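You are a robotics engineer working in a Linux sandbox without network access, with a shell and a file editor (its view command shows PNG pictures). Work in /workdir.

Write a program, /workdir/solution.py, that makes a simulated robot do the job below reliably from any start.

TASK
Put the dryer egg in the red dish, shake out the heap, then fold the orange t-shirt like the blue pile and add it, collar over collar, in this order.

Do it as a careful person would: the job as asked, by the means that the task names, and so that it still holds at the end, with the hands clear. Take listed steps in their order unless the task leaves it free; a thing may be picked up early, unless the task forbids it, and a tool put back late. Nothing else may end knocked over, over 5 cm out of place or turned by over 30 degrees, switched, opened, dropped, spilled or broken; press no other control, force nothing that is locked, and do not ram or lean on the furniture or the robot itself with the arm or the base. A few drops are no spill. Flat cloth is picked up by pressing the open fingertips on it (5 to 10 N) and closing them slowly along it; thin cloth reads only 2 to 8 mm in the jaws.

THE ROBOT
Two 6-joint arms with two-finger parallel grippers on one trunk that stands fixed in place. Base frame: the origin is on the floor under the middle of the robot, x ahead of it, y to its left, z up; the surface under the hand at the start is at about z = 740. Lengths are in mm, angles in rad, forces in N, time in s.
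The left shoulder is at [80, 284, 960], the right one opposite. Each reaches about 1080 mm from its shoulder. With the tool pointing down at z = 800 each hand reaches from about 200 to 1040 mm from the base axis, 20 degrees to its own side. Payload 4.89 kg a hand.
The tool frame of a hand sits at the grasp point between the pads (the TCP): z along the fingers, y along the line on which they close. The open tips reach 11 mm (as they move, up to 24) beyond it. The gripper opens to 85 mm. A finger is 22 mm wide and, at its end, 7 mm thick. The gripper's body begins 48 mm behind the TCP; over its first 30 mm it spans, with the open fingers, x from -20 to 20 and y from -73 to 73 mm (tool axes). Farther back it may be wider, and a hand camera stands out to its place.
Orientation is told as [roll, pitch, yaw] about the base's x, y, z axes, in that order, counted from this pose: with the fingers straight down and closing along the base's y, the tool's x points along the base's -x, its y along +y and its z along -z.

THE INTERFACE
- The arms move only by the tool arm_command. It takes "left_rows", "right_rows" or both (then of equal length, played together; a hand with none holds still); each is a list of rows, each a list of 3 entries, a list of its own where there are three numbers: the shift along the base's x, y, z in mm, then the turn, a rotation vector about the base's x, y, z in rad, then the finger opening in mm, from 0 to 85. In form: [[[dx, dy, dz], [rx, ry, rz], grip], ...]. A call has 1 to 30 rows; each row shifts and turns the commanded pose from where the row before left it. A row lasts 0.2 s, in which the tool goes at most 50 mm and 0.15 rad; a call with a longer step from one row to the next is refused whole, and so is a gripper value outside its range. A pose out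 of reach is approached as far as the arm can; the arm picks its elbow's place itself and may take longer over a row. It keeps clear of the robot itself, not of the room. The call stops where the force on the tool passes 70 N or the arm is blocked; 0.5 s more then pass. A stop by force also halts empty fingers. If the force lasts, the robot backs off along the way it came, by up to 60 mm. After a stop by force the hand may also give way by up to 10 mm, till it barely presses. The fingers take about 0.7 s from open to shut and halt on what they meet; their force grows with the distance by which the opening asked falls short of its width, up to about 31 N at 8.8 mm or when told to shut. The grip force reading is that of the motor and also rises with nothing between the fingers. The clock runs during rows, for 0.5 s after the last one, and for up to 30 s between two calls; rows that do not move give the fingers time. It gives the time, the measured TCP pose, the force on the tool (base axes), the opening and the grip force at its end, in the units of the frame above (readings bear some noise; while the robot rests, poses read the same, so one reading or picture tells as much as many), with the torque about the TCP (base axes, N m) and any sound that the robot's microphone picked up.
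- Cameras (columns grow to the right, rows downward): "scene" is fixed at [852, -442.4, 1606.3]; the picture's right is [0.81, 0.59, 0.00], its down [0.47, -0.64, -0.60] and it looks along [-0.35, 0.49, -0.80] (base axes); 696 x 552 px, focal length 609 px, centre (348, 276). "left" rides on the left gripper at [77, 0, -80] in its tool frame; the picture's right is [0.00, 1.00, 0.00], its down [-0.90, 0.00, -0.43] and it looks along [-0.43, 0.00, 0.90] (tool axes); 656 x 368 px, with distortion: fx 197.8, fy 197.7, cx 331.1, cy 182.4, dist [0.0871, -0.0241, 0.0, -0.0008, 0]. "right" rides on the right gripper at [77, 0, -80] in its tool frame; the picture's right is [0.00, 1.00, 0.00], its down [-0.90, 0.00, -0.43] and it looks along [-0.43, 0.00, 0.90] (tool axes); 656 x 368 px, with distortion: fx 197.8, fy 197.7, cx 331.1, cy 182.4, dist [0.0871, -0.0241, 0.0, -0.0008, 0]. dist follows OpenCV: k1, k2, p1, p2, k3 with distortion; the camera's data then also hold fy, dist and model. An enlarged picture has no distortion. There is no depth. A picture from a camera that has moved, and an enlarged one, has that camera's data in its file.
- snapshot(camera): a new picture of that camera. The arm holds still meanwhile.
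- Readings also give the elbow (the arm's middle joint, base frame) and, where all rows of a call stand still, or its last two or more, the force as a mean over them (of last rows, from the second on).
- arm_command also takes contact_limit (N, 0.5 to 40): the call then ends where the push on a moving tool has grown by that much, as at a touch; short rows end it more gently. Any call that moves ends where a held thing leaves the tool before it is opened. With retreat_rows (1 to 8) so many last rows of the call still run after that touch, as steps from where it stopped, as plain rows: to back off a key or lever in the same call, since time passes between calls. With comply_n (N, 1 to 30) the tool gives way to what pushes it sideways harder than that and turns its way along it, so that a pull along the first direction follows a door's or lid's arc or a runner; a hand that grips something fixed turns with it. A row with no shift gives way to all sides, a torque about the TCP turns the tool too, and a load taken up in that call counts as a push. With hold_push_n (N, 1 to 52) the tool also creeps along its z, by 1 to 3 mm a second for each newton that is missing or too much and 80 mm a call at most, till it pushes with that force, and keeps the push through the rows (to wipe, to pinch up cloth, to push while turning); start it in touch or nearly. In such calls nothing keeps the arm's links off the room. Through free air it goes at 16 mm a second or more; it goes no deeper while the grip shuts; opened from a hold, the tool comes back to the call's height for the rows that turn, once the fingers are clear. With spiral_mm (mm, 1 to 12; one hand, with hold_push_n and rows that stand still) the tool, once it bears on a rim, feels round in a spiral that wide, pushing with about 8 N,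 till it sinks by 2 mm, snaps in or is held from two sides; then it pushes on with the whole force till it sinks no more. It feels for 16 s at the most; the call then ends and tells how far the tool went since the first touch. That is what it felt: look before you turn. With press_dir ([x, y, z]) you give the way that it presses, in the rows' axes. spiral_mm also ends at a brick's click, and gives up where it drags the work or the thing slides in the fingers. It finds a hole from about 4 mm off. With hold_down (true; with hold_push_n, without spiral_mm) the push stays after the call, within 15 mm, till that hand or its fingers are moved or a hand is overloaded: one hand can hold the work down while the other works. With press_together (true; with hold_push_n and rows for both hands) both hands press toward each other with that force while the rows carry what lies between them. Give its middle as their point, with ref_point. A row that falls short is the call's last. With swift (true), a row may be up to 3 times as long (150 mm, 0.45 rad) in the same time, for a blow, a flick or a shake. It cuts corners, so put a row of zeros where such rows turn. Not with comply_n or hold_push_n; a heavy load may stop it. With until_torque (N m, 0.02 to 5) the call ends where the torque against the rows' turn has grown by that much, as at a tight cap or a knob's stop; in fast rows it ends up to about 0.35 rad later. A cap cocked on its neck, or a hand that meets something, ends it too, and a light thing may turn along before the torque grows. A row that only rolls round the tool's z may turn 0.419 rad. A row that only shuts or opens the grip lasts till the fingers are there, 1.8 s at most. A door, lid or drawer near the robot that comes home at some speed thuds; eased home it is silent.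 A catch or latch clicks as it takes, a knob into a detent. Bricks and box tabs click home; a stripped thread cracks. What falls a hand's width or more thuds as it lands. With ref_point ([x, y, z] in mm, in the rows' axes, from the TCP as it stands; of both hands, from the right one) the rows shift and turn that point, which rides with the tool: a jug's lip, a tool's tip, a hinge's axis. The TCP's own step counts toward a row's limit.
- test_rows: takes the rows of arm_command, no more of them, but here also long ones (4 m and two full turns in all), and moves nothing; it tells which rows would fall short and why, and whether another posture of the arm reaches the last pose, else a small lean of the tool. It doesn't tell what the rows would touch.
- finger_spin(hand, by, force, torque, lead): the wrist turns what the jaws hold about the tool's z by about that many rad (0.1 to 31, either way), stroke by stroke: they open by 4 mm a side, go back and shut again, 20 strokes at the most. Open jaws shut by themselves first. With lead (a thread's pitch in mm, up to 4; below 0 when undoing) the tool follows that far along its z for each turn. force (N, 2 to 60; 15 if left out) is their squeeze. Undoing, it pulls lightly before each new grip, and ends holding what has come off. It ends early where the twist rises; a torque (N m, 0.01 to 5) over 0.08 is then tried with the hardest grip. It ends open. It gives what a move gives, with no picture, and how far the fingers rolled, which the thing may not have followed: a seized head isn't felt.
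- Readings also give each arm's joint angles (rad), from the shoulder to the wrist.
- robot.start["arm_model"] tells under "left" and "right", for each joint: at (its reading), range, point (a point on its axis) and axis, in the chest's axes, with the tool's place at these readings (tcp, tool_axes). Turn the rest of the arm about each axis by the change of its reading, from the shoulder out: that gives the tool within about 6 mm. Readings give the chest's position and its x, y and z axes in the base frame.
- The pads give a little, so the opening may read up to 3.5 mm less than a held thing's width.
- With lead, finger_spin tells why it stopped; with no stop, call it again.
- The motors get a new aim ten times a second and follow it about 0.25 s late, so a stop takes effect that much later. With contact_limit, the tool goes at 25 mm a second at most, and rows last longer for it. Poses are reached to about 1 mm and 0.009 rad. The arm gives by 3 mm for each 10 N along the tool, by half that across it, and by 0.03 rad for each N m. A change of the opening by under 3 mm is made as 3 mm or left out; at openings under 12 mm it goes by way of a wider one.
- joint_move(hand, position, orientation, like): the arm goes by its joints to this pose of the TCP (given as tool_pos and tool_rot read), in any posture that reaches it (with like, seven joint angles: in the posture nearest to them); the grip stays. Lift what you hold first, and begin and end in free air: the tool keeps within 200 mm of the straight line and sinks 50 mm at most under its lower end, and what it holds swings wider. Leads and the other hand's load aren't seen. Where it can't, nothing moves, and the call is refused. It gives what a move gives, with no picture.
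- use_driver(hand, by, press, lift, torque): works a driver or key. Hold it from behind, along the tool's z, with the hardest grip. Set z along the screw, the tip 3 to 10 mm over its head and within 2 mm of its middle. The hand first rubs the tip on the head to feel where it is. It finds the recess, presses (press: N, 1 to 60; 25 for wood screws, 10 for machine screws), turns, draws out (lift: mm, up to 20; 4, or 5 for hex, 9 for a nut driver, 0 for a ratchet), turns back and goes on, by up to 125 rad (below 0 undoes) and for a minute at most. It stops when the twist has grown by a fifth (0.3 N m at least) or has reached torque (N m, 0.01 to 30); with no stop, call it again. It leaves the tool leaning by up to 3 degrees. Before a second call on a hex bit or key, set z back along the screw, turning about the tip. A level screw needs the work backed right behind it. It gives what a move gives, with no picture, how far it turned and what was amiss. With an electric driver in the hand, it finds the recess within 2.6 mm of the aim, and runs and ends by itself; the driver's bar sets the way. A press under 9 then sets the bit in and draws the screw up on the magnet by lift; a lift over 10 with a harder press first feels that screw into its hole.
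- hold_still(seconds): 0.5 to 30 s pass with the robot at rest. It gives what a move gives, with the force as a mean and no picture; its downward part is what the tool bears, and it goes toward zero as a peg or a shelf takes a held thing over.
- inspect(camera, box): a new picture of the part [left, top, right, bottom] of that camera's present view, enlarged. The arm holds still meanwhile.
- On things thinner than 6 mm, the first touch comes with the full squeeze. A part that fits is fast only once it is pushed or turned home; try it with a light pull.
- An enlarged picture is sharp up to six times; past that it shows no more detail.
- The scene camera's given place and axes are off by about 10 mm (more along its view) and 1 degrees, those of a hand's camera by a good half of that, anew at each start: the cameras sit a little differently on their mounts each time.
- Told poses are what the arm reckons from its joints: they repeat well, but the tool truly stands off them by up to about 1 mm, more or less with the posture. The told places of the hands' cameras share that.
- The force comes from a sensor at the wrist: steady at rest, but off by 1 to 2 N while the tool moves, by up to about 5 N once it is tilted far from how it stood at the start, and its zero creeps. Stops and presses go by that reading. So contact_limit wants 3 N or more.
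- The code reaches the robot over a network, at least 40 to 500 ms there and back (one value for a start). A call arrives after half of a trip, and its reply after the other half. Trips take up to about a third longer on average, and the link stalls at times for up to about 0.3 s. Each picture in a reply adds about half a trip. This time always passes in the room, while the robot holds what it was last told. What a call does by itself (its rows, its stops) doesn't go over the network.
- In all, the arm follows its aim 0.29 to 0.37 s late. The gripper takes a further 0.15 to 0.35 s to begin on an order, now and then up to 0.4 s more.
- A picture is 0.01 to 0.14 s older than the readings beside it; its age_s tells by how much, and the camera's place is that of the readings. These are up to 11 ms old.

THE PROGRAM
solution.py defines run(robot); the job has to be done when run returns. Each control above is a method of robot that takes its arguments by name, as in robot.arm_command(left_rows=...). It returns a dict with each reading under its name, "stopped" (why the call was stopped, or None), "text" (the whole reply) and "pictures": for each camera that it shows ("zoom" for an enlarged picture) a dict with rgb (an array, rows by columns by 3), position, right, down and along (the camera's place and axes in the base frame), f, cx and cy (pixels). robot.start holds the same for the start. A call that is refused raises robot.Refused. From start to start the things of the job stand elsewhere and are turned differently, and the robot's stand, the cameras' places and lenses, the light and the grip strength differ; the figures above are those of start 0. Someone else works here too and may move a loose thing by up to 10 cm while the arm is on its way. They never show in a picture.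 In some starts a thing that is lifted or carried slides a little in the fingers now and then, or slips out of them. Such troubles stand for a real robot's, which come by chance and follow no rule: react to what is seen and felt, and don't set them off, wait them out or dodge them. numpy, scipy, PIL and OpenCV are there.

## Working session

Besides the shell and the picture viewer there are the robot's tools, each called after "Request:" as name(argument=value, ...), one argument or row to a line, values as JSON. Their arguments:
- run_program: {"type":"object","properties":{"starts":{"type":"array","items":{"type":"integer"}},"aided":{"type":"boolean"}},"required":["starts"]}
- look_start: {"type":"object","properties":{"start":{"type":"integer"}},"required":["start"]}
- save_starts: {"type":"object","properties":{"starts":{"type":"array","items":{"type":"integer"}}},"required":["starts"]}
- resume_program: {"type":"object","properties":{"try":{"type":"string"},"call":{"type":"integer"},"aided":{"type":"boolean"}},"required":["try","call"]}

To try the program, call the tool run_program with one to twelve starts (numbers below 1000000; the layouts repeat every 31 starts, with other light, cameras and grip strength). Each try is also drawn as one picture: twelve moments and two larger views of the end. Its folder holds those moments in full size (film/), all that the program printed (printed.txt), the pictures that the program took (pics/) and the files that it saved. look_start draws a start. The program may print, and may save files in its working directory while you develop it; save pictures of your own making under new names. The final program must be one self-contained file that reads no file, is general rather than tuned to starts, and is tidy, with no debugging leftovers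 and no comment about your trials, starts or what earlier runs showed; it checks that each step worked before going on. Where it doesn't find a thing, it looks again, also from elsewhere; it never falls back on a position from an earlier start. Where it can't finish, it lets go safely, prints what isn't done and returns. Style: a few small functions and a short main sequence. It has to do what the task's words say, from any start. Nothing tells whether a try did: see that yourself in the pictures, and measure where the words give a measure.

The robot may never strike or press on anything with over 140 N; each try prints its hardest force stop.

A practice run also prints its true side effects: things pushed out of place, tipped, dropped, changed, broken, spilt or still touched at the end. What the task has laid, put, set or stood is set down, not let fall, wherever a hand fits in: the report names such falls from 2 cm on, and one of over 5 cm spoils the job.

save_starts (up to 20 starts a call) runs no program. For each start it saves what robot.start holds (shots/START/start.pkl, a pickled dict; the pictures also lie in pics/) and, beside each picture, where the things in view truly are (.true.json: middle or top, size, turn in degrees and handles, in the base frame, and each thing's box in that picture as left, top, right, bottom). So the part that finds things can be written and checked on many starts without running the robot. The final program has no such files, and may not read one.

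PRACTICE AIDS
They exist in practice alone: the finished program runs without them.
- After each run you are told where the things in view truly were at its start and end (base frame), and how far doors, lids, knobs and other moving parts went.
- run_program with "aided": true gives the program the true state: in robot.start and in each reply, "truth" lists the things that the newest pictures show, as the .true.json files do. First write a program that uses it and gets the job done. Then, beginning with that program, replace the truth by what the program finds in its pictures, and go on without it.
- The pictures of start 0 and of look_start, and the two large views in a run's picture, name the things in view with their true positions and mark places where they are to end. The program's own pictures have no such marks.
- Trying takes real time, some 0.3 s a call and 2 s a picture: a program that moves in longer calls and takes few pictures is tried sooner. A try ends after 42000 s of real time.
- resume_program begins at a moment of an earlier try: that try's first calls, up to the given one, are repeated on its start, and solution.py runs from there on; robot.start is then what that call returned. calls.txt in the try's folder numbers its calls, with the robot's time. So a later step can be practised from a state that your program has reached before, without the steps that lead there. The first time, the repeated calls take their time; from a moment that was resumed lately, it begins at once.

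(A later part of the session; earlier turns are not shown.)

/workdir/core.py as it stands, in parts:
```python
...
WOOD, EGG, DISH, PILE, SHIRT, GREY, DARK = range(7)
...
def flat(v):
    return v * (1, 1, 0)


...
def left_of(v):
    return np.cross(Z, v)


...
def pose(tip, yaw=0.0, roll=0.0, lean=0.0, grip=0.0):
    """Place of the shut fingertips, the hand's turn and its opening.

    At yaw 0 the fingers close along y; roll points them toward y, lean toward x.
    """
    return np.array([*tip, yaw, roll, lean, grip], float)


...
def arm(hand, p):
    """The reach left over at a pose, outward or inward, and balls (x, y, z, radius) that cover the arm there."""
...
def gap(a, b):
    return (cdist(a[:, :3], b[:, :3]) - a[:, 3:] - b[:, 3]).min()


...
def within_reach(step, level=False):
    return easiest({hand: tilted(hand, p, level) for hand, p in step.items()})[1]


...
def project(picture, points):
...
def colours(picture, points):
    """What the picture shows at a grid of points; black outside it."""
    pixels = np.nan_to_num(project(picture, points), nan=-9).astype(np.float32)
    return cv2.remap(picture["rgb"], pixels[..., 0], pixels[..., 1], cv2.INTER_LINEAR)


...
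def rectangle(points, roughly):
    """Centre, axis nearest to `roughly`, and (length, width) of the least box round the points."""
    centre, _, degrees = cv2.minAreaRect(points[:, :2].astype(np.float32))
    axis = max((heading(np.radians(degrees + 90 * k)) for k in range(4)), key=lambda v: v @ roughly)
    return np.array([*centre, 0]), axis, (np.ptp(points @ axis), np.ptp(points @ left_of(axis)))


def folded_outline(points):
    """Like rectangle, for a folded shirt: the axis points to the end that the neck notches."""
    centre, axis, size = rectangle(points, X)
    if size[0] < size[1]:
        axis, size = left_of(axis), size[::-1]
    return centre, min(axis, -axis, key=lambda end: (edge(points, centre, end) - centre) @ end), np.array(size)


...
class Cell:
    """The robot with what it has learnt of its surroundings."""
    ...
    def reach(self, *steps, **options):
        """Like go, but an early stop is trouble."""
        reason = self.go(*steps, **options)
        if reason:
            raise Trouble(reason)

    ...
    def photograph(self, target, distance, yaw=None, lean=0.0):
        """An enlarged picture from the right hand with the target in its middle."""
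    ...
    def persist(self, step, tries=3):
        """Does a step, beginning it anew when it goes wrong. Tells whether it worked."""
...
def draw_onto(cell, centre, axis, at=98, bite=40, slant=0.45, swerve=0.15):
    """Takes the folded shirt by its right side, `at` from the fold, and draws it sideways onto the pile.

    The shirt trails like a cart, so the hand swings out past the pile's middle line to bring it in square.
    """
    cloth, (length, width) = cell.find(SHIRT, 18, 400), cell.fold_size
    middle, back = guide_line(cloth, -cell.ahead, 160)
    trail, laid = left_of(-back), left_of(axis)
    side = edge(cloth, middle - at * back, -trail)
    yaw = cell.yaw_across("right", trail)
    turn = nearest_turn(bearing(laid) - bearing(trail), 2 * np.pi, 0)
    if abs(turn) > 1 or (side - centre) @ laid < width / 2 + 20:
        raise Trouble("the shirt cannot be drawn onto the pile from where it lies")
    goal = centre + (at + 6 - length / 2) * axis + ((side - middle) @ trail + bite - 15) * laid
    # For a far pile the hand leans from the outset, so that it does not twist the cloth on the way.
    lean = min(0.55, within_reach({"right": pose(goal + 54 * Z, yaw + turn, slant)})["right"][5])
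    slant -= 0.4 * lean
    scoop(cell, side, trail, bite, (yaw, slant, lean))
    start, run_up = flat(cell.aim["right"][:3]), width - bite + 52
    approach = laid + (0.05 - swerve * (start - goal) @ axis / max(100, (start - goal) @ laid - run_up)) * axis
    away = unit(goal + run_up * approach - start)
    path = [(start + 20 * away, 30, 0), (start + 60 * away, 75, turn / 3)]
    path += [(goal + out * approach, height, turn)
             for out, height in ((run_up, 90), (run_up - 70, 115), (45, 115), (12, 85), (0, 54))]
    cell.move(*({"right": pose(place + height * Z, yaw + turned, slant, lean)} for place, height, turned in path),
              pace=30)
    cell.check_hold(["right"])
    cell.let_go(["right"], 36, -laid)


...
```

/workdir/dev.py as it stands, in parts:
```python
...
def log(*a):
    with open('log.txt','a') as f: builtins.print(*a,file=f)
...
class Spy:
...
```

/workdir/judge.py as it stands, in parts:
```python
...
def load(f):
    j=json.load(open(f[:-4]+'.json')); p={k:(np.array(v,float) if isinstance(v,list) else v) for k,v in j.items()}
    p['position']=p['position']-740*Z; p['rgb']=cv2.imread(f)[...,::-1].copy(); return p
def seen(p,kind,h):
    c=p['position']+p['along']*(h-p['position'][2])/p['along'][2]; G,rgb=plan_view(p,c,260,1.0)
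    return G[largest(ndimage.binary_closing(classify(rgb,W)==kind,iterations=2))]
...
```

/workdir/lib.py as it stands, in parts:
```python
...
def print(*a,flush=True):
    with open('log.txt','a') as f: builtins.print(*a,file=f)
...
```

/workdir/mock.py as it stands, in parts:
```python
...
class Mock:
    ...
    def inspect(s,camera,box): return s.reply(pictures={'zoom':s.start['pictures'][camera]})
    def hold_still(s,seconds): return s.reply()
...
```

```bash
cd /workdir && cat > tmp/driver_draw.py <<'E'
import sys,os,pickle,traceback; sys.path.insert(0,'/workdir')
import dev
from dev import log
from core import *
import core
PAUSE=True
def run(robot):
    S=int(os.getcwd().split('start')[-1]); spy=dev.Spy(robot); spy.start=dict(robot.start,**robot.hold_still(seconds=0.5)); c=Cell(spy)
    d=pickle.load(open(f'/workdir/tmp/draw_{S}.pkl','rb')); c.mount,c.wood,c.fold_size=d['mount'],d['wood'],d['size']
    find=c.find; c.find=lambda *a: d['cloth']
    scene=pickle.load(open('/workdir/tmp/scene_477.pkl','rb'))
    px=project(scene,d['centre']+np.array([0,90,790])); box=[int(px[0]-110),int(px[1]-80),int(px[0]+110),int(px[1]+80)]
    if PAUSE:
        def move(*steps,**o):
            for s in steps:
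                c.reach(within_reach(s),**o); spy.inspect(camera='scene',box=box)
        c.move=move
    draw_onto(c,d['centre'],d['axis']); spy.inspect(camera='scene',box=box)
    c.find=find; c.places[SHIRT]=d['centre']; c.pile=d['centre'],d['axis']; c.persist(check_pile,1)
E
python - <<'E'
import sys,pickle,json,numpy as np
j=json.load(open('/workdir/runs/053_start477/pics/000_scene.json')); p={k:(np.array(v,float) if isinstance(v,list) else v) for k,v in j.items()}
pickle.dump(p,open('/workdir/tmp/scene_477.pkl','wb')); print(p)
E
cp tmp/driver_draw.py solution.py
```

```text
{'position': array([1223. ,  484.6, 1714.9]), 'right': array([-0.5503,  0.835 ,  0.    ]), 'down': array([ 0.5582,  0.3679, -0.7437]), 'along': array([-0.621 , -0.4092, -0.6685]), 'f': 758.3, 'cx': 348.0, 'cy': 276.0, 'age_s': 0.113}
```

Request:
resume_program(
  try="053_start477",
  call=132,
)

```text
start 477: the program ran to its end; ended at 276 s after 23 calls; force stops 0; side effects: none; picture: runs/054_start477/film.png
truly, at the start (base frame, mm): dryer egg middle [414.0, -89.0, 761.0], turned 178.0 degrees; egg dish top [431.0, -332.0, 745.0], turned -74.0 degrees; orange t-shirt middle [550.0, 349.0, 770.0], its own corners (two of the hem, then the upper outer ends) [[516.0, 344.0, 748.0], [540.0, 332.0, 741.0], [591.0, 254.0, 741.0], [541.0, 452.0, 742.0]], the middle of its top edge [596.0, 358.0, 742.0], 21% lying open; folded blue t-shirt middle [668.0, -313.0, 771.0], turned -91.0 degrees; folded blue t-shirt middle [666.0, -312.0, 750.0], turned -94.0 degrees; red dish middle [431.0, -332.0, 755.0], turned -74.0 degrees
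truly, at the end (base frame, mm): dryer egg middle [428.0, -326.0, 766.0], turned 142.0 degrees; egg dish top [431.0, -332.0, 745.0], turned -74.0 degrees; orange t-shirt middle [651.0, -316.0, 796.0], its own corners (two of the hem, then the upper outer ends) [[745.0, -283.0, 791.0], [744.0, -333.0, 791.0], [652.0, -267.0, 794.0], [659.0, -334.0, 799.0]], the middle of its top edge [758.0, -320.0, 787.0], 25% lying open; folded blue t-shirt middle [668.0, -322.0, 771.0], turned -88.0 degrees; folded blue t-shirt middle [666.0, -313.0, 750.0], turned -94.0 degrees; red dish middle [431.0, -332.0, 755.0], turned -74.0 degrees
```

```bash
cd /workdir && cp core.py solution.py && cut -c1-200 runs/054_start477/log.txt; python - <<'E'
import cv2,glob,numpy as np
F=sorted(glob.glob('runs/054_start477/pics/*_zoom.png')); print(len(F))
L=[cv2.resize(cv2.imread(f),(550,400)) for f in F[-9:]]
while len(L)%3: L.append(L[0]*0)
cv2.imwrite('tmp/v.png',np.vstack([np.hstack(L[i:i+3]) for i in range(0,len(L),3)]))
E
```

```text
1 [252.4|4] travel<scoop<draw_onto L[ 332  580 1066] r[-0.0, 0.0, -0.81] w40.3 F[ 0.7  0.1 -0.5] R[691 -40 900] r[0.45, 0.0, -0.1] w70.4 F[-0.5 -0.4  0.1] 
2 [254.2|7] scoop<draw_onto R[691 -40 772] r[0.44, 0.0, -0.1] w70.7 F[-0.8 -2.   4.8] 
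3 [258.1|50] scoop<draw_onto R[694 -16 768] r[0.46, -0.0, -0.1] w8.4 F[-1.4 -3.8 10.9] 
4 [259.3|69] draw_onto R[690 -35 791] r[0.45, 0.0, -0.1] w8.1 F[-0.5  0.3 -0.8] 
6 [261.0|93] draw_onto R[683 -74 837] r[0.45, -0.0, -0.07] w8.1 F[-0.6  0.  -0.4] 
8 [263.2|120] draw_onto R[ 662 -199  851] r[0.45, -0.0, 0.0] w8.1 F[-0.4  0.1 -0.2] 
10 [264.9|146] draw_onto R[ 661 -268  876] r[0.45, -0.0, 0.0] w8.1 F[-0.5  0.6 -0.7] 
12 [266.7|176] draw_onto R[ 659 -344  876] r[0.45, -0.0, 0.0] w8.1 F[-0.4 -0.2 -0.5] 
14 [268.2|203] draw_onto R[ 659 -378  846] r[0.45, -0.0, 0.0] w8.1 F[-0.4  0.1 -0.1] 
16 [269.9|231] draw_onto R[ 658 -390  816] r[0.45, -0.0, 0.0] w8.1 F[-0.1  0.8  1.9] 
18 [271.8|258] let_go<draw_onto R[ 659 -408  815] r[0.45, -0.0, -0.0] w36.3 F[-0.5  0.2 -0.5] 
19 [273.0|271] let_go<draw_onto R[ 659 -419  883] r[0.45, -0.0, -0.0] w36.0 F[-0.8  0.   0.2] 
21 [275.4|274] travel<photograph<find<check_pile L[ 330  580 1064] r[-0.0, 0.0, -0.8] w40.3 F[0.9 0.2 0.6] R[ 673 -313 1106] r[0.0, 0.0, 0.17] w85.2 F[ 0.2 -0.3 -0.6] 
10
```

View /workdir/tmp/v.png

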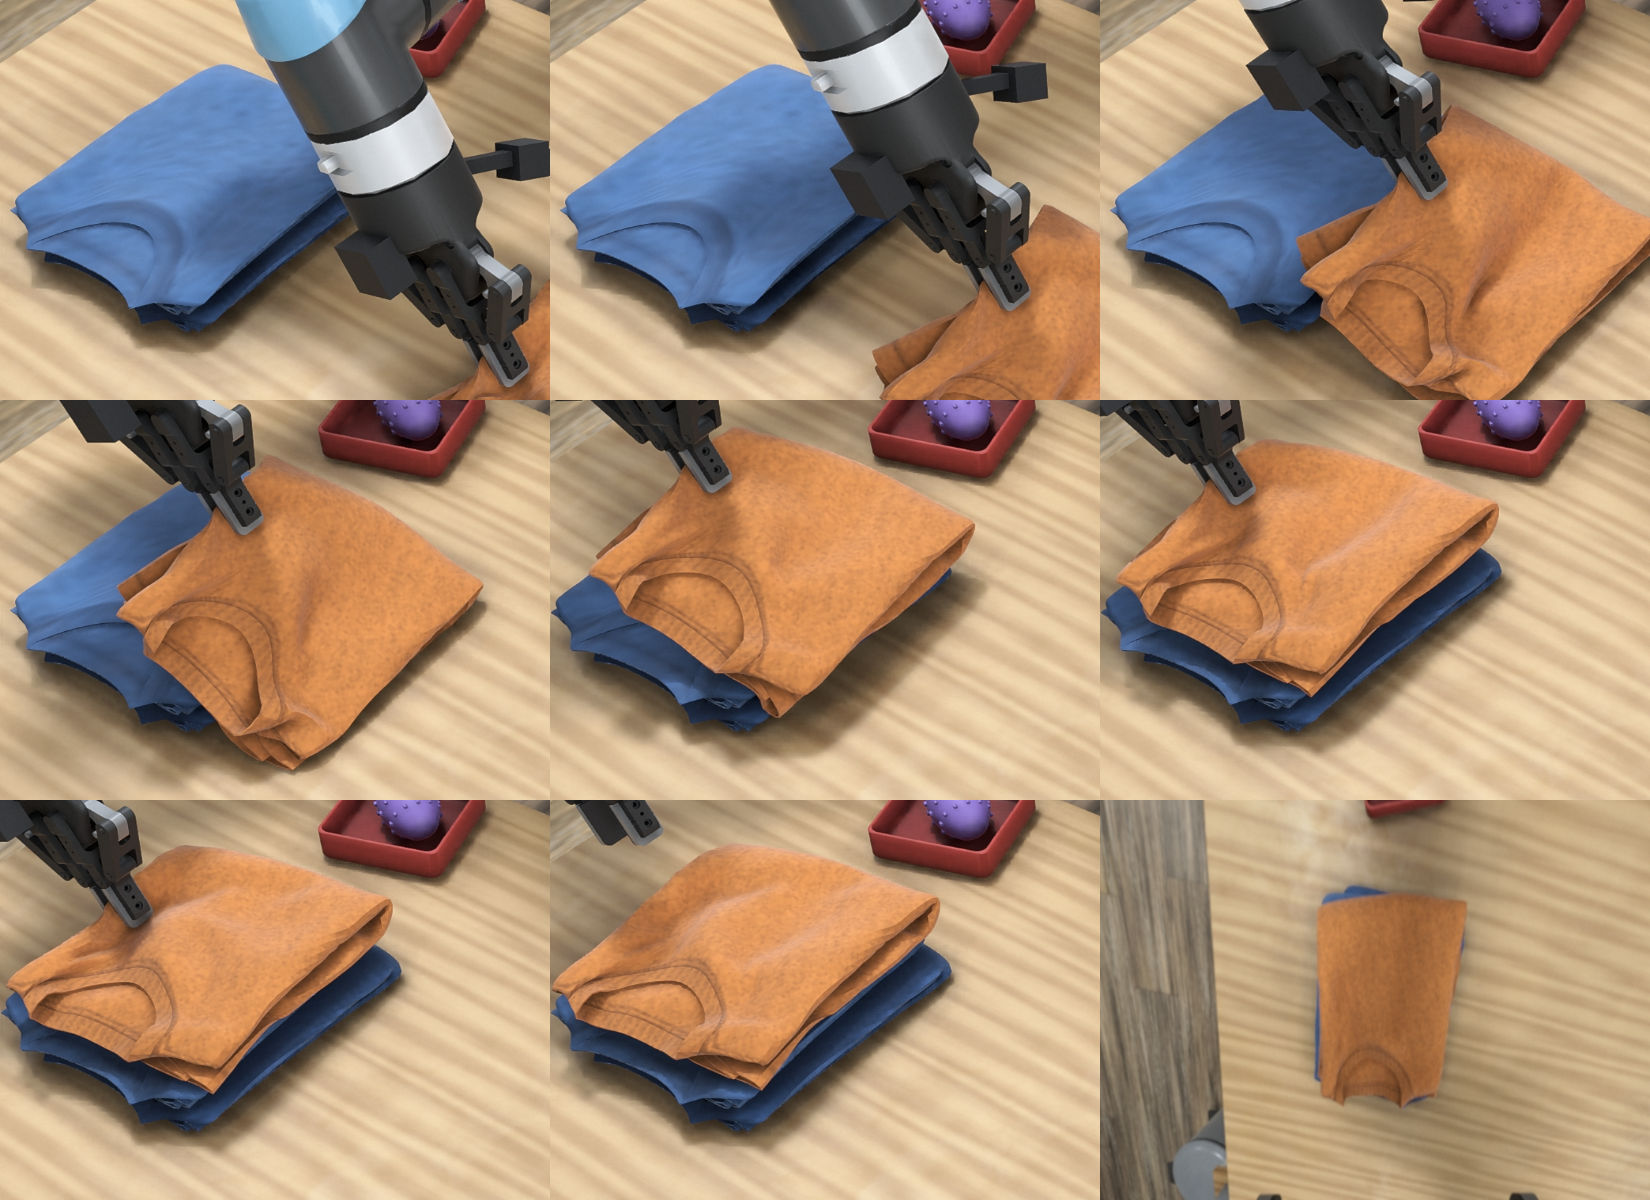

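```bash
cd /workdir && cat > tmp/driver_draw.py <<'E'
import sys,os,pickle,traceback,inspect; sys.path.insert(0,'/workdir')
import dev
from dev import log
from core import *
import core
SUBS=[]
def run(robot):
    S=int(os.getcwd().split('start')[-1]); spy=dev.Spy(robot); spy.start=dict(robot.start,**robot.hold_still(seconds=0.5)); c=Cell(spy)
    d=pickle.load(open(f'/workdir/tmp/draw_{S}.pkl','rb')); c.mount,c.wood,c.fold_size=d['mount'],d['wood'],d['size']
    find=c.find; c.find=lambda *a: d['cloth']
    src=inspect.getsource(core.draw_onto)
    for a,b in SUBS:
        assert a in src; src=src.replace(a,b)
    exec(src,core.__dict__); log(SUBS)
    core.draw_onto(c,d['centre'],d['axis'])
    c.find=find; c.places[SHIRT]=d['centre']; c.pile=d['centre'],d['axis']; c.persist(check_pile,1)
    p=c.photograph(d['centre']+45*Z,400); t=np.linspace(150,-150,400)
    im=colours(p,d['centre']+48*Z+t[:,None,None]*d['axis']+t[None,:,None]*left_of(d['axis']))[...,::-1].copy()
    w,l=d['size'][1]/1.5,d['size'][0]/1.5; cv2.rectangle(im,(int(200-w),int(200-l)),(int(200+w),int(200+l)),(0,255,0),1); cv2.imwrite('end.png',im)
E
cp tmp/driver_draw.py solution.py
```

```text
(no output)
```

Request:
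resume_program(
  try="053_start477",
  call=132,
)

```text
start 477: the program ran to its end; ended at 270 s after 11 calls; force stops 0; side effects: none; picture: runs/055_start477/film.png
truly, at the start (base frame, mm): dryer egg middle [414.0, -89.0, 761.0], turned 178.0 degrees; egg dish top [431.0, -332.0, 745.0], turned -74.0 degrees; orange t-shirt middle [550.0, 349.0, 770.0], its own corners (two of the hem, then the upper outer ends) [[516.0, 344.0, 748.0], [540.0, 332.0, 741.0], [591.0, 254.0, 741.0], [541.0, 452.0, 742.0]], the middle of its top edge [596.0, 358.0, 742.0], 21% lying open; folded blue t-shirt middle [668.0, -313.0, 771.0], turned -91.0 degrees; folded blue t-shirt middle [666.0, -312.0, 750.0], turned -94.0 degrees; red dish middle [431.0, -332.0, 755.0], turned -74.0 degrees
truly, at the end (base frame, mm): dryer egg middle [428.0, -326.0, 766.0], turned 142.0 degrees; egg dish top [431.0, -332.0, 745.0], turned -74.0 degrees; orange t-shirt middle [652.0, -314.0, 796.0], its own corners (two of the hem, then the upper outer ends) [[745.0, -282.0, 791.0], [744.0, -332.0, 791.0], [653.0, -264.0, 790.0], [659.0, -333.0, 799.0]], the middle of its top edge [758.0, -320.0, 788.0], 24% lying open; folded blue t-shirt middle [668.0, -314.0, 771.0], turned -91.0 degrees; folded blue t-shirt middle [666.0, -312.0, 750.0], turned -94.0 degrees; red dish middle [431.0, -332.0, 755.0], turned -74.0 degrees
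```

```bash
cd /workdir && sed 's/^SUBS=.*/SUBS=[("((run_up, 90), (run_up - 70, 115), (45, 115), (12, 85), (0, 54))","((run_up + 5, 118), (run_up - 70, 128), (45, 118), (12, 85), (0, 54))")]/' tmp/driver_draw.py > solution.py && grep SUBS= solution.py
```

```text
SUBS=[("((run_up, 90), (run_up - 70, 115), (45, 115), (12, 85), (0, 54))","((run_up + 5, 118), (run_up - 70, 128), (45, 118), (12, 85), (0, 54))")]
```

Request:
resume_program(
  try="053_start477",
  call=132,
)

```text
start 477: the program ran to its end; ended at 270 s after 11 calls; force stops 0; side effects: none; picture: runs/056_start477/film.png
truly, at the start (base frame, mm): dryer egg middle [414.0, -89.0, 761.0], turned 178.0 degrees; egg dish top [431.0, -332.0, 745.0], turned -74.0 degrees; orange t-shirt middle [550.0, 349.0, 770.0], its own corners (two of the hem, then the upper outer ends) [[516.0, 344.0, 748.0], [540.0, 332.0, 741.0], [591.0, 254.0, 741.0], [541.0, 452.0, 742.0]], the middle of its top edge [596.0, 358.0, 742.0], 21% lying open; folded blue t-shirt middle [668.0, -313.0, 771.0], turned -91.0 degrees; folded blue t-shirt middle [666.0, -312.0, 750.0], turned -94.0 degrees; red dish middle [431.0, -332.0, 755.0], turned -74.0 degrees
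truly, at the end (base frame, mm): dryer egg middle [428.0, -326.0, 766.0], turned 142.0 degrees; egg dish top [431.0, -332.0, 745.0], turned -74.0 degrees; orange t-shirt middle [652.0, -312.0, 796.0], its own corners (two of the hem, then the upper outer ends) [[746.0, -279.0, 791.0], [745.0, -331.0, 791.0], [654.0, -260.0, 791.0], [660.0, -331.0, 798.0]], the middle of its top edge [757.0, -316.0, 787.0], 25% lying open; folded blue t-shirt middle [668.0, -314.0, 771.0], turned -91.0 degrees; folded blue t-shirt middle [666.0, -312.0, 750.0], turned -94.0 degrees; red dish middle [431.0, -332.0, 755.0], turned -74.0 degrees
```

```bash
cd /workdir && cp core.py solution.py && python - <<'E'
import cv2,glob,numpy as np
L=[cv2.imread(f) for f in sorted(glob.glob('runs/05[5-9]_start477/end.png'))]
cv2.imwrite('tmp/v.png',np.hstack(L))
E
```

```text
(no output)
```

View /workdir/tmp/v.png

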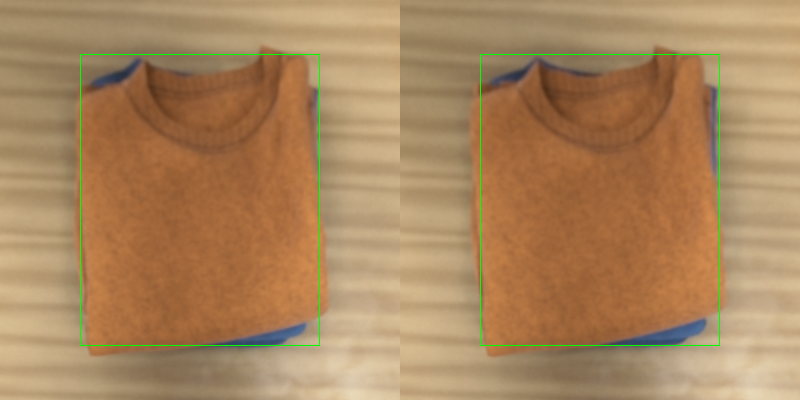

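```bash
cd /workdir && python - <<'E'
s=open('tmp/driver_draw.py').read()
s=s.replace("    core.draw_onto(c,d['centre'],d['axis'])\n","""    def move(*steps,**o):
        c.reach({'left':pose((400,100,250),-0.5,0,0.3,85)},{'left':pose((390,-160,70),-0.4,0,0.7,85)})
        for i,s in enumerate(steps):
            if i in (2,3):
                a,b=c.aim['right'],within_reach(s)['right']
                for t in ((0.8,) if i==2 else (1/3,2/3)):
                    c.reach({'right':a+t*(b-a)},**o); spy.inspect(camera='left',box=[230,100,430,230])
            c.reach(within_reach(s),**o)
            if i in (2,3,4): spy.inspect(camera='left',box=[230,100,430,230])
        c.reach({'left':pose((400,100,250),-0.5,0,0.3,85)})
    c.move=move
    core.draw_onto(c,d['centre'],d['axis'])
""")
open('tmp/driver_side.py','w').write(s)
from core import *
L=[pose((400,100,250),-0.5,0,0.3,85),pose((390,-160,70),-0.4,0,0.7,85)]
for l in L:
    print(arm('left',l)[0],[round(gap(arm('left',l)[1],arm('right',pose((680,y,z),0,0.45))[1])) for y,z in((-10,5),(-60,75),(-200,90),(-380,54))])
E
```

```text
111.34339655303006 [246, 268, 323, 341]
261.37367195199806 [77, 99, 114, 126]
```

```bash
cd /workdir && cp tmp/driver_side.py solution.py
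```

```text
(no output)
```

Request:
resume_program(
  try="053_start477",
  call=132,
)

```text
start 477: the program ran to its end; ended at 289 s after 28 calls; force stops 0; side effects: none; picture: runs/057_start477/film.png
truly, at the start (base frame, mm): dryer egg middle [414.0, -89.0, 761.0], turned 178.0 degrees; egg dish top [431.0, -332.0, 745.0], turned -74.0 degrees; orange t-shirt middle [550.0, 349.0, 770.0], its own corners (two of the hem, then the upper outer ends) [[516.0, 344.0, 748.0], [540.0, 332.0, 741.0], [591.0, 254.0, 741.0], [541.0, 452.0, 742.0]], the middle of its top edge [596.0, 358.0, 742.0], 21% lying open; folded blue t-shirt middle [668.0, -313.0, 771.0], turned -91.0 degrees; folded blue t-shirt middle [666.0, -312.0, 750.0], turned -94.0 degrees; red dish middle [431.0, -332.0, 755.0], turned -74.0 degrees
truly, at the end (base frame, mm): dryer egg middle [428.0, -326.0, 766.0], turned 142.0 degrees; egg dish top [431.0, -332.0, 745.0], turned -74.0 degrees; orange t-shirt middle [651.0, -318.0, 797.0], its own corners (two of the hem, then the upper outer ends) [[745.0, -284.0, 791.0], [744.0, -335.0, 791.0], [652.0, -269.0, 794.0], [659.0, -337.0, 798.0]], the middle of its top edge [758.0, -322.0, 788.0], 24% lying open; folded blue t-shirt middle [668.0, -322.0, 771.0], turned -88.0 degrees; folded blue t-shirt middle [666.0, -312.0, 750.0], turned -94.0 degrees; red dish middle [431.0, -332.0, 755.0], turned -74.0 degrees
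```

```bash
cd /workdir && sed 's/^SUBS=.*/SUBS=[("((run_up, 90), (run_up - 70, 115), (45, 115), (12, 85), (0, 54))","((run_up + 5, 118), (run_up - 70, 128), (45, 118), (12, 85), (0, 54))")]/' tmp/driver_side.py > solution.py
```

```text
(no output)
```

Request:
resume_program(
  try="053_start477",
  call=132,
)

```text
start 477: the program ran to its end; ended at 288 s after 28 calls; force stops 0; side effects: none; picture: runs/058_start477/film.png
truly, at the start (base frame, mm): dryer egg middle [414.0, -89.0, 761.0], turned 178.0 degrees; egg dish top [431.0, -332.0, 745.0], turned -74.0 degrees; orange t-shirt middle [550.0, 349.0, 770.0], its own corners (two of the hem, then the upper outer ends) [[516.0, 344.0, 748.0], [540.0, 332.0, 741.0], [591.0, 254.0, 741.0], [541.0, 452.0, 742.0]], the middle of its top edge [596.0, 358.0, 742.0], 21% lying open; folded blue t-shirt middle [668.0, -313.0, 771.0], turned -91.0 degrees; folded blue t-shirt middle [666.0, -312.0, 750.0], turned -94.0 degrees; red dish middle [431.0, -332.0, 755.0], turned -74.0 degrees
truly, at the end (base frame, mm): dryer egg middle [428.0, -326.0, 766.0], turned 142.0 degrees; egg dish top [431.0, -332.0, 745.0], turned -74.0 degrees; orange t-shirt middle [653.0, -323.0, 795.0], its own corners (two of the hem, then the upper outer ends) [[748.0, -292.0, 791.0], [747.0, -343.0, 791.0], [657.0, -270.0, 791.0], [661.0, -342.0, 798.0]], the middle of its top edge [758.0, -327.0, 786.0], 25% lying open; folded blue t-shirt middle [668.0, -314.0, 771.0], turned -91.0 degrees; folded blue t-shirt middle [666.0, -312.0, 750.0], turned -94.0 degrees; red dish middle [431.0, -332.0, 755.0], turned -74.0 degrees
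```

```bash
cd /workdir && cp core.py solution.py && python - <<'E'
import cv2,glob,numpy as np
R=[]
for r in sorted(glob.glob('runs/05[78]_start477')):
    F=sorted(glob.glob(r+'/pics/*_zoom.png')); print(len(F))
    L=[cv2.resize(cv2.imread(f),(500,325)) for f in F[-8:-2]]
    R+=[np.hstack(L[:3]),np.hstack(L[3:])]
cv2.imwrite('tmp/v.png',np.vstack(R))
E
```

```text
9
9
```

View /workdir/tmp/v.png

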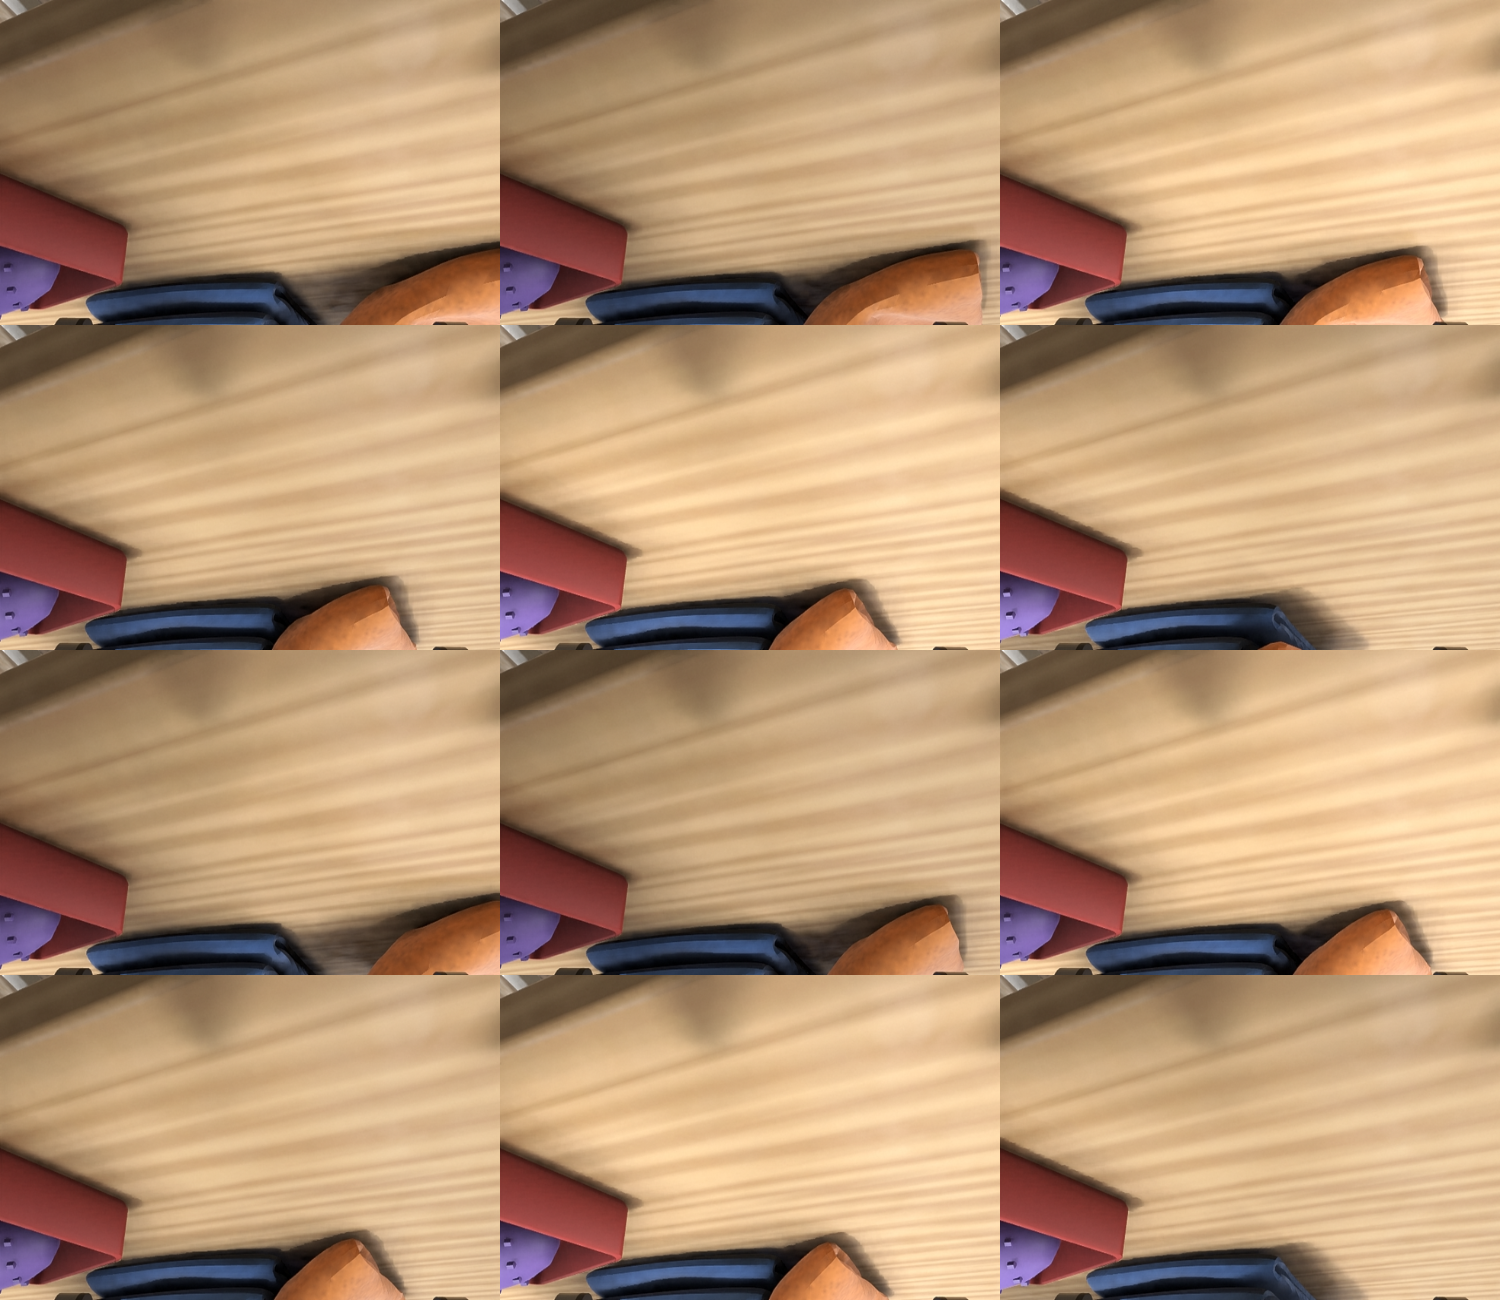

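```bash
cd /workdir && cat > tmp/turns.py <<'E'
import sys,glob,re; sys.path.insert(0,'/workdir')
from judge import *
def sides(O,c,axis):
    left=left_of(axis); u,v=(flat(O)-c)@axis,(flat(O)-c)@left; T=np.linspace(-60,60,9)
    near=np.polyfit(T,[u[abs(v-t)<4].min() for t in T],1); T2=np.linspace(-80,60,9)
    l=np.polyfit(T2,[v[abs(u-t)<4].max() for t in T2],1); r=np.polyfit(T2,[v[abs(u-t)<4].min() for t in T2],1)
    return np.degrees([-near[0],l[0],r[0]]),np.array([near[1],l[1],r[1]]),u.mean(),v.mean()
A=[]
for r in sorted([r for p in sys.argv[1].split(',') for r in glob.glob('runs/'+p)]):
  try:
    F=sorted(glob.glob(r+'/pics/*_zoom.png')); P=[load(f) for f in F[-5:]]
    k=max(i for i,p in enumerate(P) if len(seen(p,PILE,34))>30000); B=seen(P[k],PILE,34); c,axis,size=folded_outline(B)
    Q=seen(P[k+1],SHIRT,18); cb,ab,sb=rectangle(Q,axis); O=seen(P[-1],SHIRT,54)
    b,q,o=sides(B,c,axis),sides(Q,cb,ab),sides(O,c,axis)
    row=[*b[0],*q[0],*o[0],*(o[1]-b[1]),o[2]-b[2],o[3]-b[3],(cb-c)@axis]; A.append(row)
    print(r[5:],'pile %+.0f %+.0f %+.0f | bundle %+.0f %+.0f %+.0f | end %+.0f %+.0f %+.0f | edge offs N%+.0f L%+.0f R%+.0f | centroid %+.0f %+.0f | from %.0f'%tuple(row))
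  except Exception as e: print(r,'-')
print(np.round(np.mean(A,0),1),np.round(np.std(A,0),1),sep='\n')
E
python tmp/turns.py '042_*,048_*,053_*'
```

```text
042_start435 pile -6 +3 -1 | bundle -1 +1 -2 | end -3 +3 -7 | edge offs N+9 L+5 R-8 | centroid -1 -0 | from -141
042_start440 pile -2 +1 -1 | bundle -0 -2 -2 | end +5 +2 -3 | edge offs N+4 L+11 R+8 | centroid -1 +12 | from -158
042_start442 pile -2 +2 -1 | bundle +1 +1 -1 | end +4 +1 -2 | edge offs N+3 L-2 R+3 | centroid -1 +1 | from -210
042_start443 pile -2 +1 -2 | bundle +0 -0 +0 | end +2 -2 -4 | edge offs N+9 L+6 R-2 | centroid +4 +4 | from -52
042_start449 pile -2 +1 -1 | bundle -1 +2 -2 | end +6 +5 +2 | edge offs N-1 L+8 R-0 | centroid -7 +4 | from 137
042_start451 pile -2 +2 -1 | bundle -0 -1 +0 | end +6 +5 +4 | edge offs N+1 L+5 R+7 | centroid -5 +7 | from -146
042_start456 pile -2 +0 -2 | bundle +2 -1 +0 | end +10 +4 +4 | edge offs N-0 L+5 R-4 | centroid -8 -1 | from 182
042_start459 pile -2 +1 -1 | bundle -3 -1 +0 | end +3 +2 -3 | edge offs N+1 L+10 R+8 | centroid -1 +9 | from -60
042_start460 pile -2 +2 -2 | bundle +0 +1 -1 | end +4 +3 +2 | edge offs N+2 L+3 R-10 | centroid -0 -4 | from -69
042_start461 pile -2 +1 -2 | bundle +1 +4 +0 | end +4 +0 -1 | edge offs N+12 L+16 R+7 | centroid +4 +12 | from -62
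042_start463 pile -2 +1 -2 | bundle -2 -3 -3 | end +7 +4 +2 | edge offs N+3 L+4 R+11 | centroid -2 +8 | from -130
042_start464 pile -2 -0 -1 | bundle -0 -0 +0 | end +7 +2 +2 | edge offs N+5 L+10 R-3 | centroid -1 +4 | from 36
runs/048_start465 -
048_start466 pile -3 +1 -1 | bundle -2 -3 +0 | end -3 -1 -7 | edge offs N+4 L+2 R-10 | centroid -8 -3 | from -155
048_start467 pile -2 +1 -1 | bundle -4 +1 -4 | end +5 +7 +1 | edge offs N+2 L+3 R-2 | centroid +1 +1 | from 107
048_start468 pile -1 +0 -1 | bundle -2 -1 -2 | end +7 +3 +5 | edge offs N+1 L-2 R+4 | centroid -3 +1 | from 50
runs/048_start469 -
048_start470 pile -2 +1 -2 | bundle -1 +1 +1 | end +6 +1 +1 | edge offs N+6 L-8 R-2 | centroid -0 -4 | from -47
048_start471 pile -2 +1 -1 | bundle -2 -1 -2 | end +4 -0 +2 | edge offs N+3 L-3 R+5 | centroid -5 +2 | from -157
runs/048_start472 -
048_start473 pile -2 +2 -1 | bundle -2 -0 -2 | end +4 +1 -2 | edge offs N+11 L+1 R+4 | centroid +5 +3 | from -224
048_start474 pile -2 +1 -1 | bundle -1 +2 -1 | end +2 +2 +3 | edge offs N-1 L-14 R-11 | centroid -6 -13 | from -52
048_start475 pile -1 +1 -1 | bundle +1 -0 +0 | end +9 +5 +6 | edge offs N+5 L+7 R+1 | centroid -1 +4 | from 16
048_start476 pile -2 +1 -1 | bundle -0 +1 -1 | end +6 +7 +2 | edge offs N-4 L+4 R+2 | centroid -6 +2 | from 129
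053_start477 pile -2 +1 -1 | bundle +2 -0 -0 | end +9 +3 +5 | edge offs N+2 L-0 R+1 | centroid -4 -0 | from 31
053_start478 pile -2 +1 -1 | bundle -0 -1 +1 | end +3 +2 +3 | edge offs N+1 L+0 R+2 | centroid -4 +2 | from 7
053_start479 pile -2 +1 -1 | bundle +1 -0 +1 | end +7 +3 +5 | edge offs N+1 L+6 R+10 | centroid -4 +8 | from 5
053_start480 pile -2 +0 -2 | bundle -1 -0 -0 | end +6 +5 +2 | edge offs N-1 L-2 R+5 | centroid -6 +1 | from 138
053_start481 pile -2 +1 -1 | bundle -1 -0 +0 | end +4 +1 -1 | edge offs N+4 L-5 R-7 | centroid +1 -6 | from -85
053_start482 pile -2 +1 -1 | bundle -2 +1 -1 | end +0 -4 -3 | edge offs N+8 L-4 R+1 | centroid +2 -2 | from -155
053_start483 pile -2 +1 -1 | bundle -2 +0 -0 | end +0 +4 +2 | edge offs N-2 L-8 R-6 | centroid -5 -8 | from -30
053_start484 pile -2 +1 -1 | bundle +1 -1 +2 | end +9 +1 +2 | edge offs N+7 L+3 R+4 | centroid -1 +4 | from -45
053_start485 pile -2 +1 -1 | bundle -0 +1 -0 | end +9 +6 +2 | edge offs N+0 L+5 R-2 | centroid -2 +3 | from 13
053_start486 pile -2 +1 -1 | bundle -1 +3 -0 | end +7 +8 +1 | edge offs N+2 L+5 R+0 | centroid -2 +3 | from 2
053_start487 pile -2 +0 -1 | bundle -2 +0 -1 | end +6 +3 +4 | edge offs N-1 L+4 R+1 | centroid -6 +2 | from 170
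053_start488 pile -2 +2 -1 | bundle +3 -0 +1 | end +8 +3 +1 | edge offs N+8 L+8 R+5 | centroid +0 +8 | from -98
[ -2.    1.   -1.4  -0.6   0.1  -0.5   4.9   2.7   0.9   3.1   2.5   0.7
  -2.2   1.9 -31.9]
[  0.9   0.6   0.2   1.5   1.4   1.2   3.2   2.6   3.2   3.7   6.1   5.8
   3.3   5.3 108.6]
```

```bash
cd /workdir && python - <<'E'
s=open('core.py').read()
a="((run_up, 90), (run_up - 70, 115), (45, 115), (12, 85), (0, 54))"; assert a in s
s=s.replace(a,"((run_up, 118), (run_up - 75, 128), (45, 118), (12, 85), (0, 54))").replace("width - bite + 52","width - bite + 57")
open('core.py','w').write(s)
E
sed 's/^SUBS=.*/SUBS=[("(0.05 - swerve","(0.15 - swerve")]/' tmp/driver_draw.py > solution.py
```

```text
(no output)
```

Request:
resume_program(
  try="053_start477",
  call=132,
)

```text
start 477: the program ran to its end; ended at 270 s after 11 calls; force stops 0; side effects: none; picture: runs/059_start477/film.png
truly, at the start (base frame, mm): dryer egg middle [414.0, -89.0, 761.0], turned 178.0 degrees; egg dish top [431.0, -332.0, 745.0], turned -74.0 degrees; orange t-shirt middle [550.0, 349.0, 770.0], its own corners (two of the hem, then the upper outer ends) [[516.0, 344.0, 748.0], [540.0, 332.0, 741.0], [591.0, 254.0, 741.0], [541.0, 452.0, 742.0]], the middle of its top edge [596.0, 358.0, 742.0], 21% lying open; folded blue t-shirt middle [668.0, -313.0, 771.0], turned -91.0 degrees; folded blue t-shirt middle [666.0, -312.0, 750.0], turned -94.0 degrees; red dish middle [431.0, -332.0, 755.0], turned -74.0 degrees
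truly, at the end (base frame, mm): dryer egg middle [428.0, -326.0, 766.0], turned 142.0 degrees; egg dish top [431.0, -332.0, 745.0], turned -74.0 degrees; orange t-shirt middle [654.0, -317.0, 796.0], its own corners (two of the hem, then the upper outer ends) [[749.0, -288.0, 791.0], [745.0, -338.0, 791.0], [656.0, -265.0, 791.0], [660.0, -336.0, 799.0]], the middle of its top edge [758.0, -324.0, 787.0], 24% lying open; folded blue t-shirt middle [668.0, -314.0, 771.0], turned -91.0 degrees; folded blue t-shirt middle [666.0, -312.0, 750.0], turned -94.0 degrees; red dish middle [431.0, -332.0, 755.0], turned -74.0 degrees
```

```bash
cd /workdir && sed 's/^SUBS=.*/SUBS=[("height, turn)\\n","height, turn - 0.12)\\n")]/' tmp/driver_draw.py > solution.py; grep ^SUBS solution.py; grep -n "height, turn)" core.py
```

```text
SUBS=[("height, turn)\n","height, turn - 0.12)\n")]
834:    path += [(goal + out * approach, height, turn)
```

Request:
resume_program(
  try="053_start477",
  call=132,
)

```text
start 477: the program ran to its end; ended at 270 s after 11 calls; force stops 0; side effects: none; picture: runs/060_start477/film.png
truly, at the start (base frame, mm): dryer egg middle [414.0, -89.0, 761.0], turned 178.0 degrees; egg dish top [431.0, -332.0, 745.0], turned -74.0 degrees; orange t-shirt middle [550.0, 349.0, 770.0], its own corners (two of the hem, then the upper outer ends) [[516.0, 344.0, 748.0], [540.0, 332.0, 741.0], [591.0, 254.0, 741.0], [541.0, 452.0, 742.0]], the middle of its top edge [596.0, 358.0, 742.0], 21% lying open; folded blue t-shirt middle [668.0, -313.0, 771.0], turned -91.0 degrees; folded blue t-shirt middle [666.0, -312.0, 750.0], turned -94.0 degrees; red dish middle [431.0, -332.0, 755.0], turned -74.0 degrees
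truly, at the end (base frame, mm): dryer egg middle [428.0, -326.0, 766.0], turned 142.0 degrees; egg dish top [431.0, -332.0, 745.0], turned -74.0 degrees; orange t-shirt middle [656.0, -316.0, 796.0], its own corners (two of the hem, then the upper outer ends) [[753.0, -291.0, 791.0], [747.0, -343.0, 791.0], [663.0, -265.0, 790.0], [663.0, -335.0, 798.0]], the middle of its top edge [761.0, -329.0, 786.0], 25% lying open; folded blue t-shirt middle [668.0, -314.0, 771.0], turned -91.0 degrees; folded blue t-shirt middle [666.0, -312.0, 750.0], turned -94.0 degrees; red dish middle [431.0, -332.0, 755.0], turned -74.0 degrees
```

```bash
cd /workdir && cp core.py solution.py && python - <<'E'
import cv2,glob,numpy as np
L=[cv2.imread(f) for f in sorted(glob.glob('runs/056_start477/end.png')+glob.glob('runs/059_start477/end.png')+glob.glob('runs/06*_start477/end.png'))]
cv2.imwrite('tmp/v.png',np.hstack(L))
E
```

```text
(no output)
```

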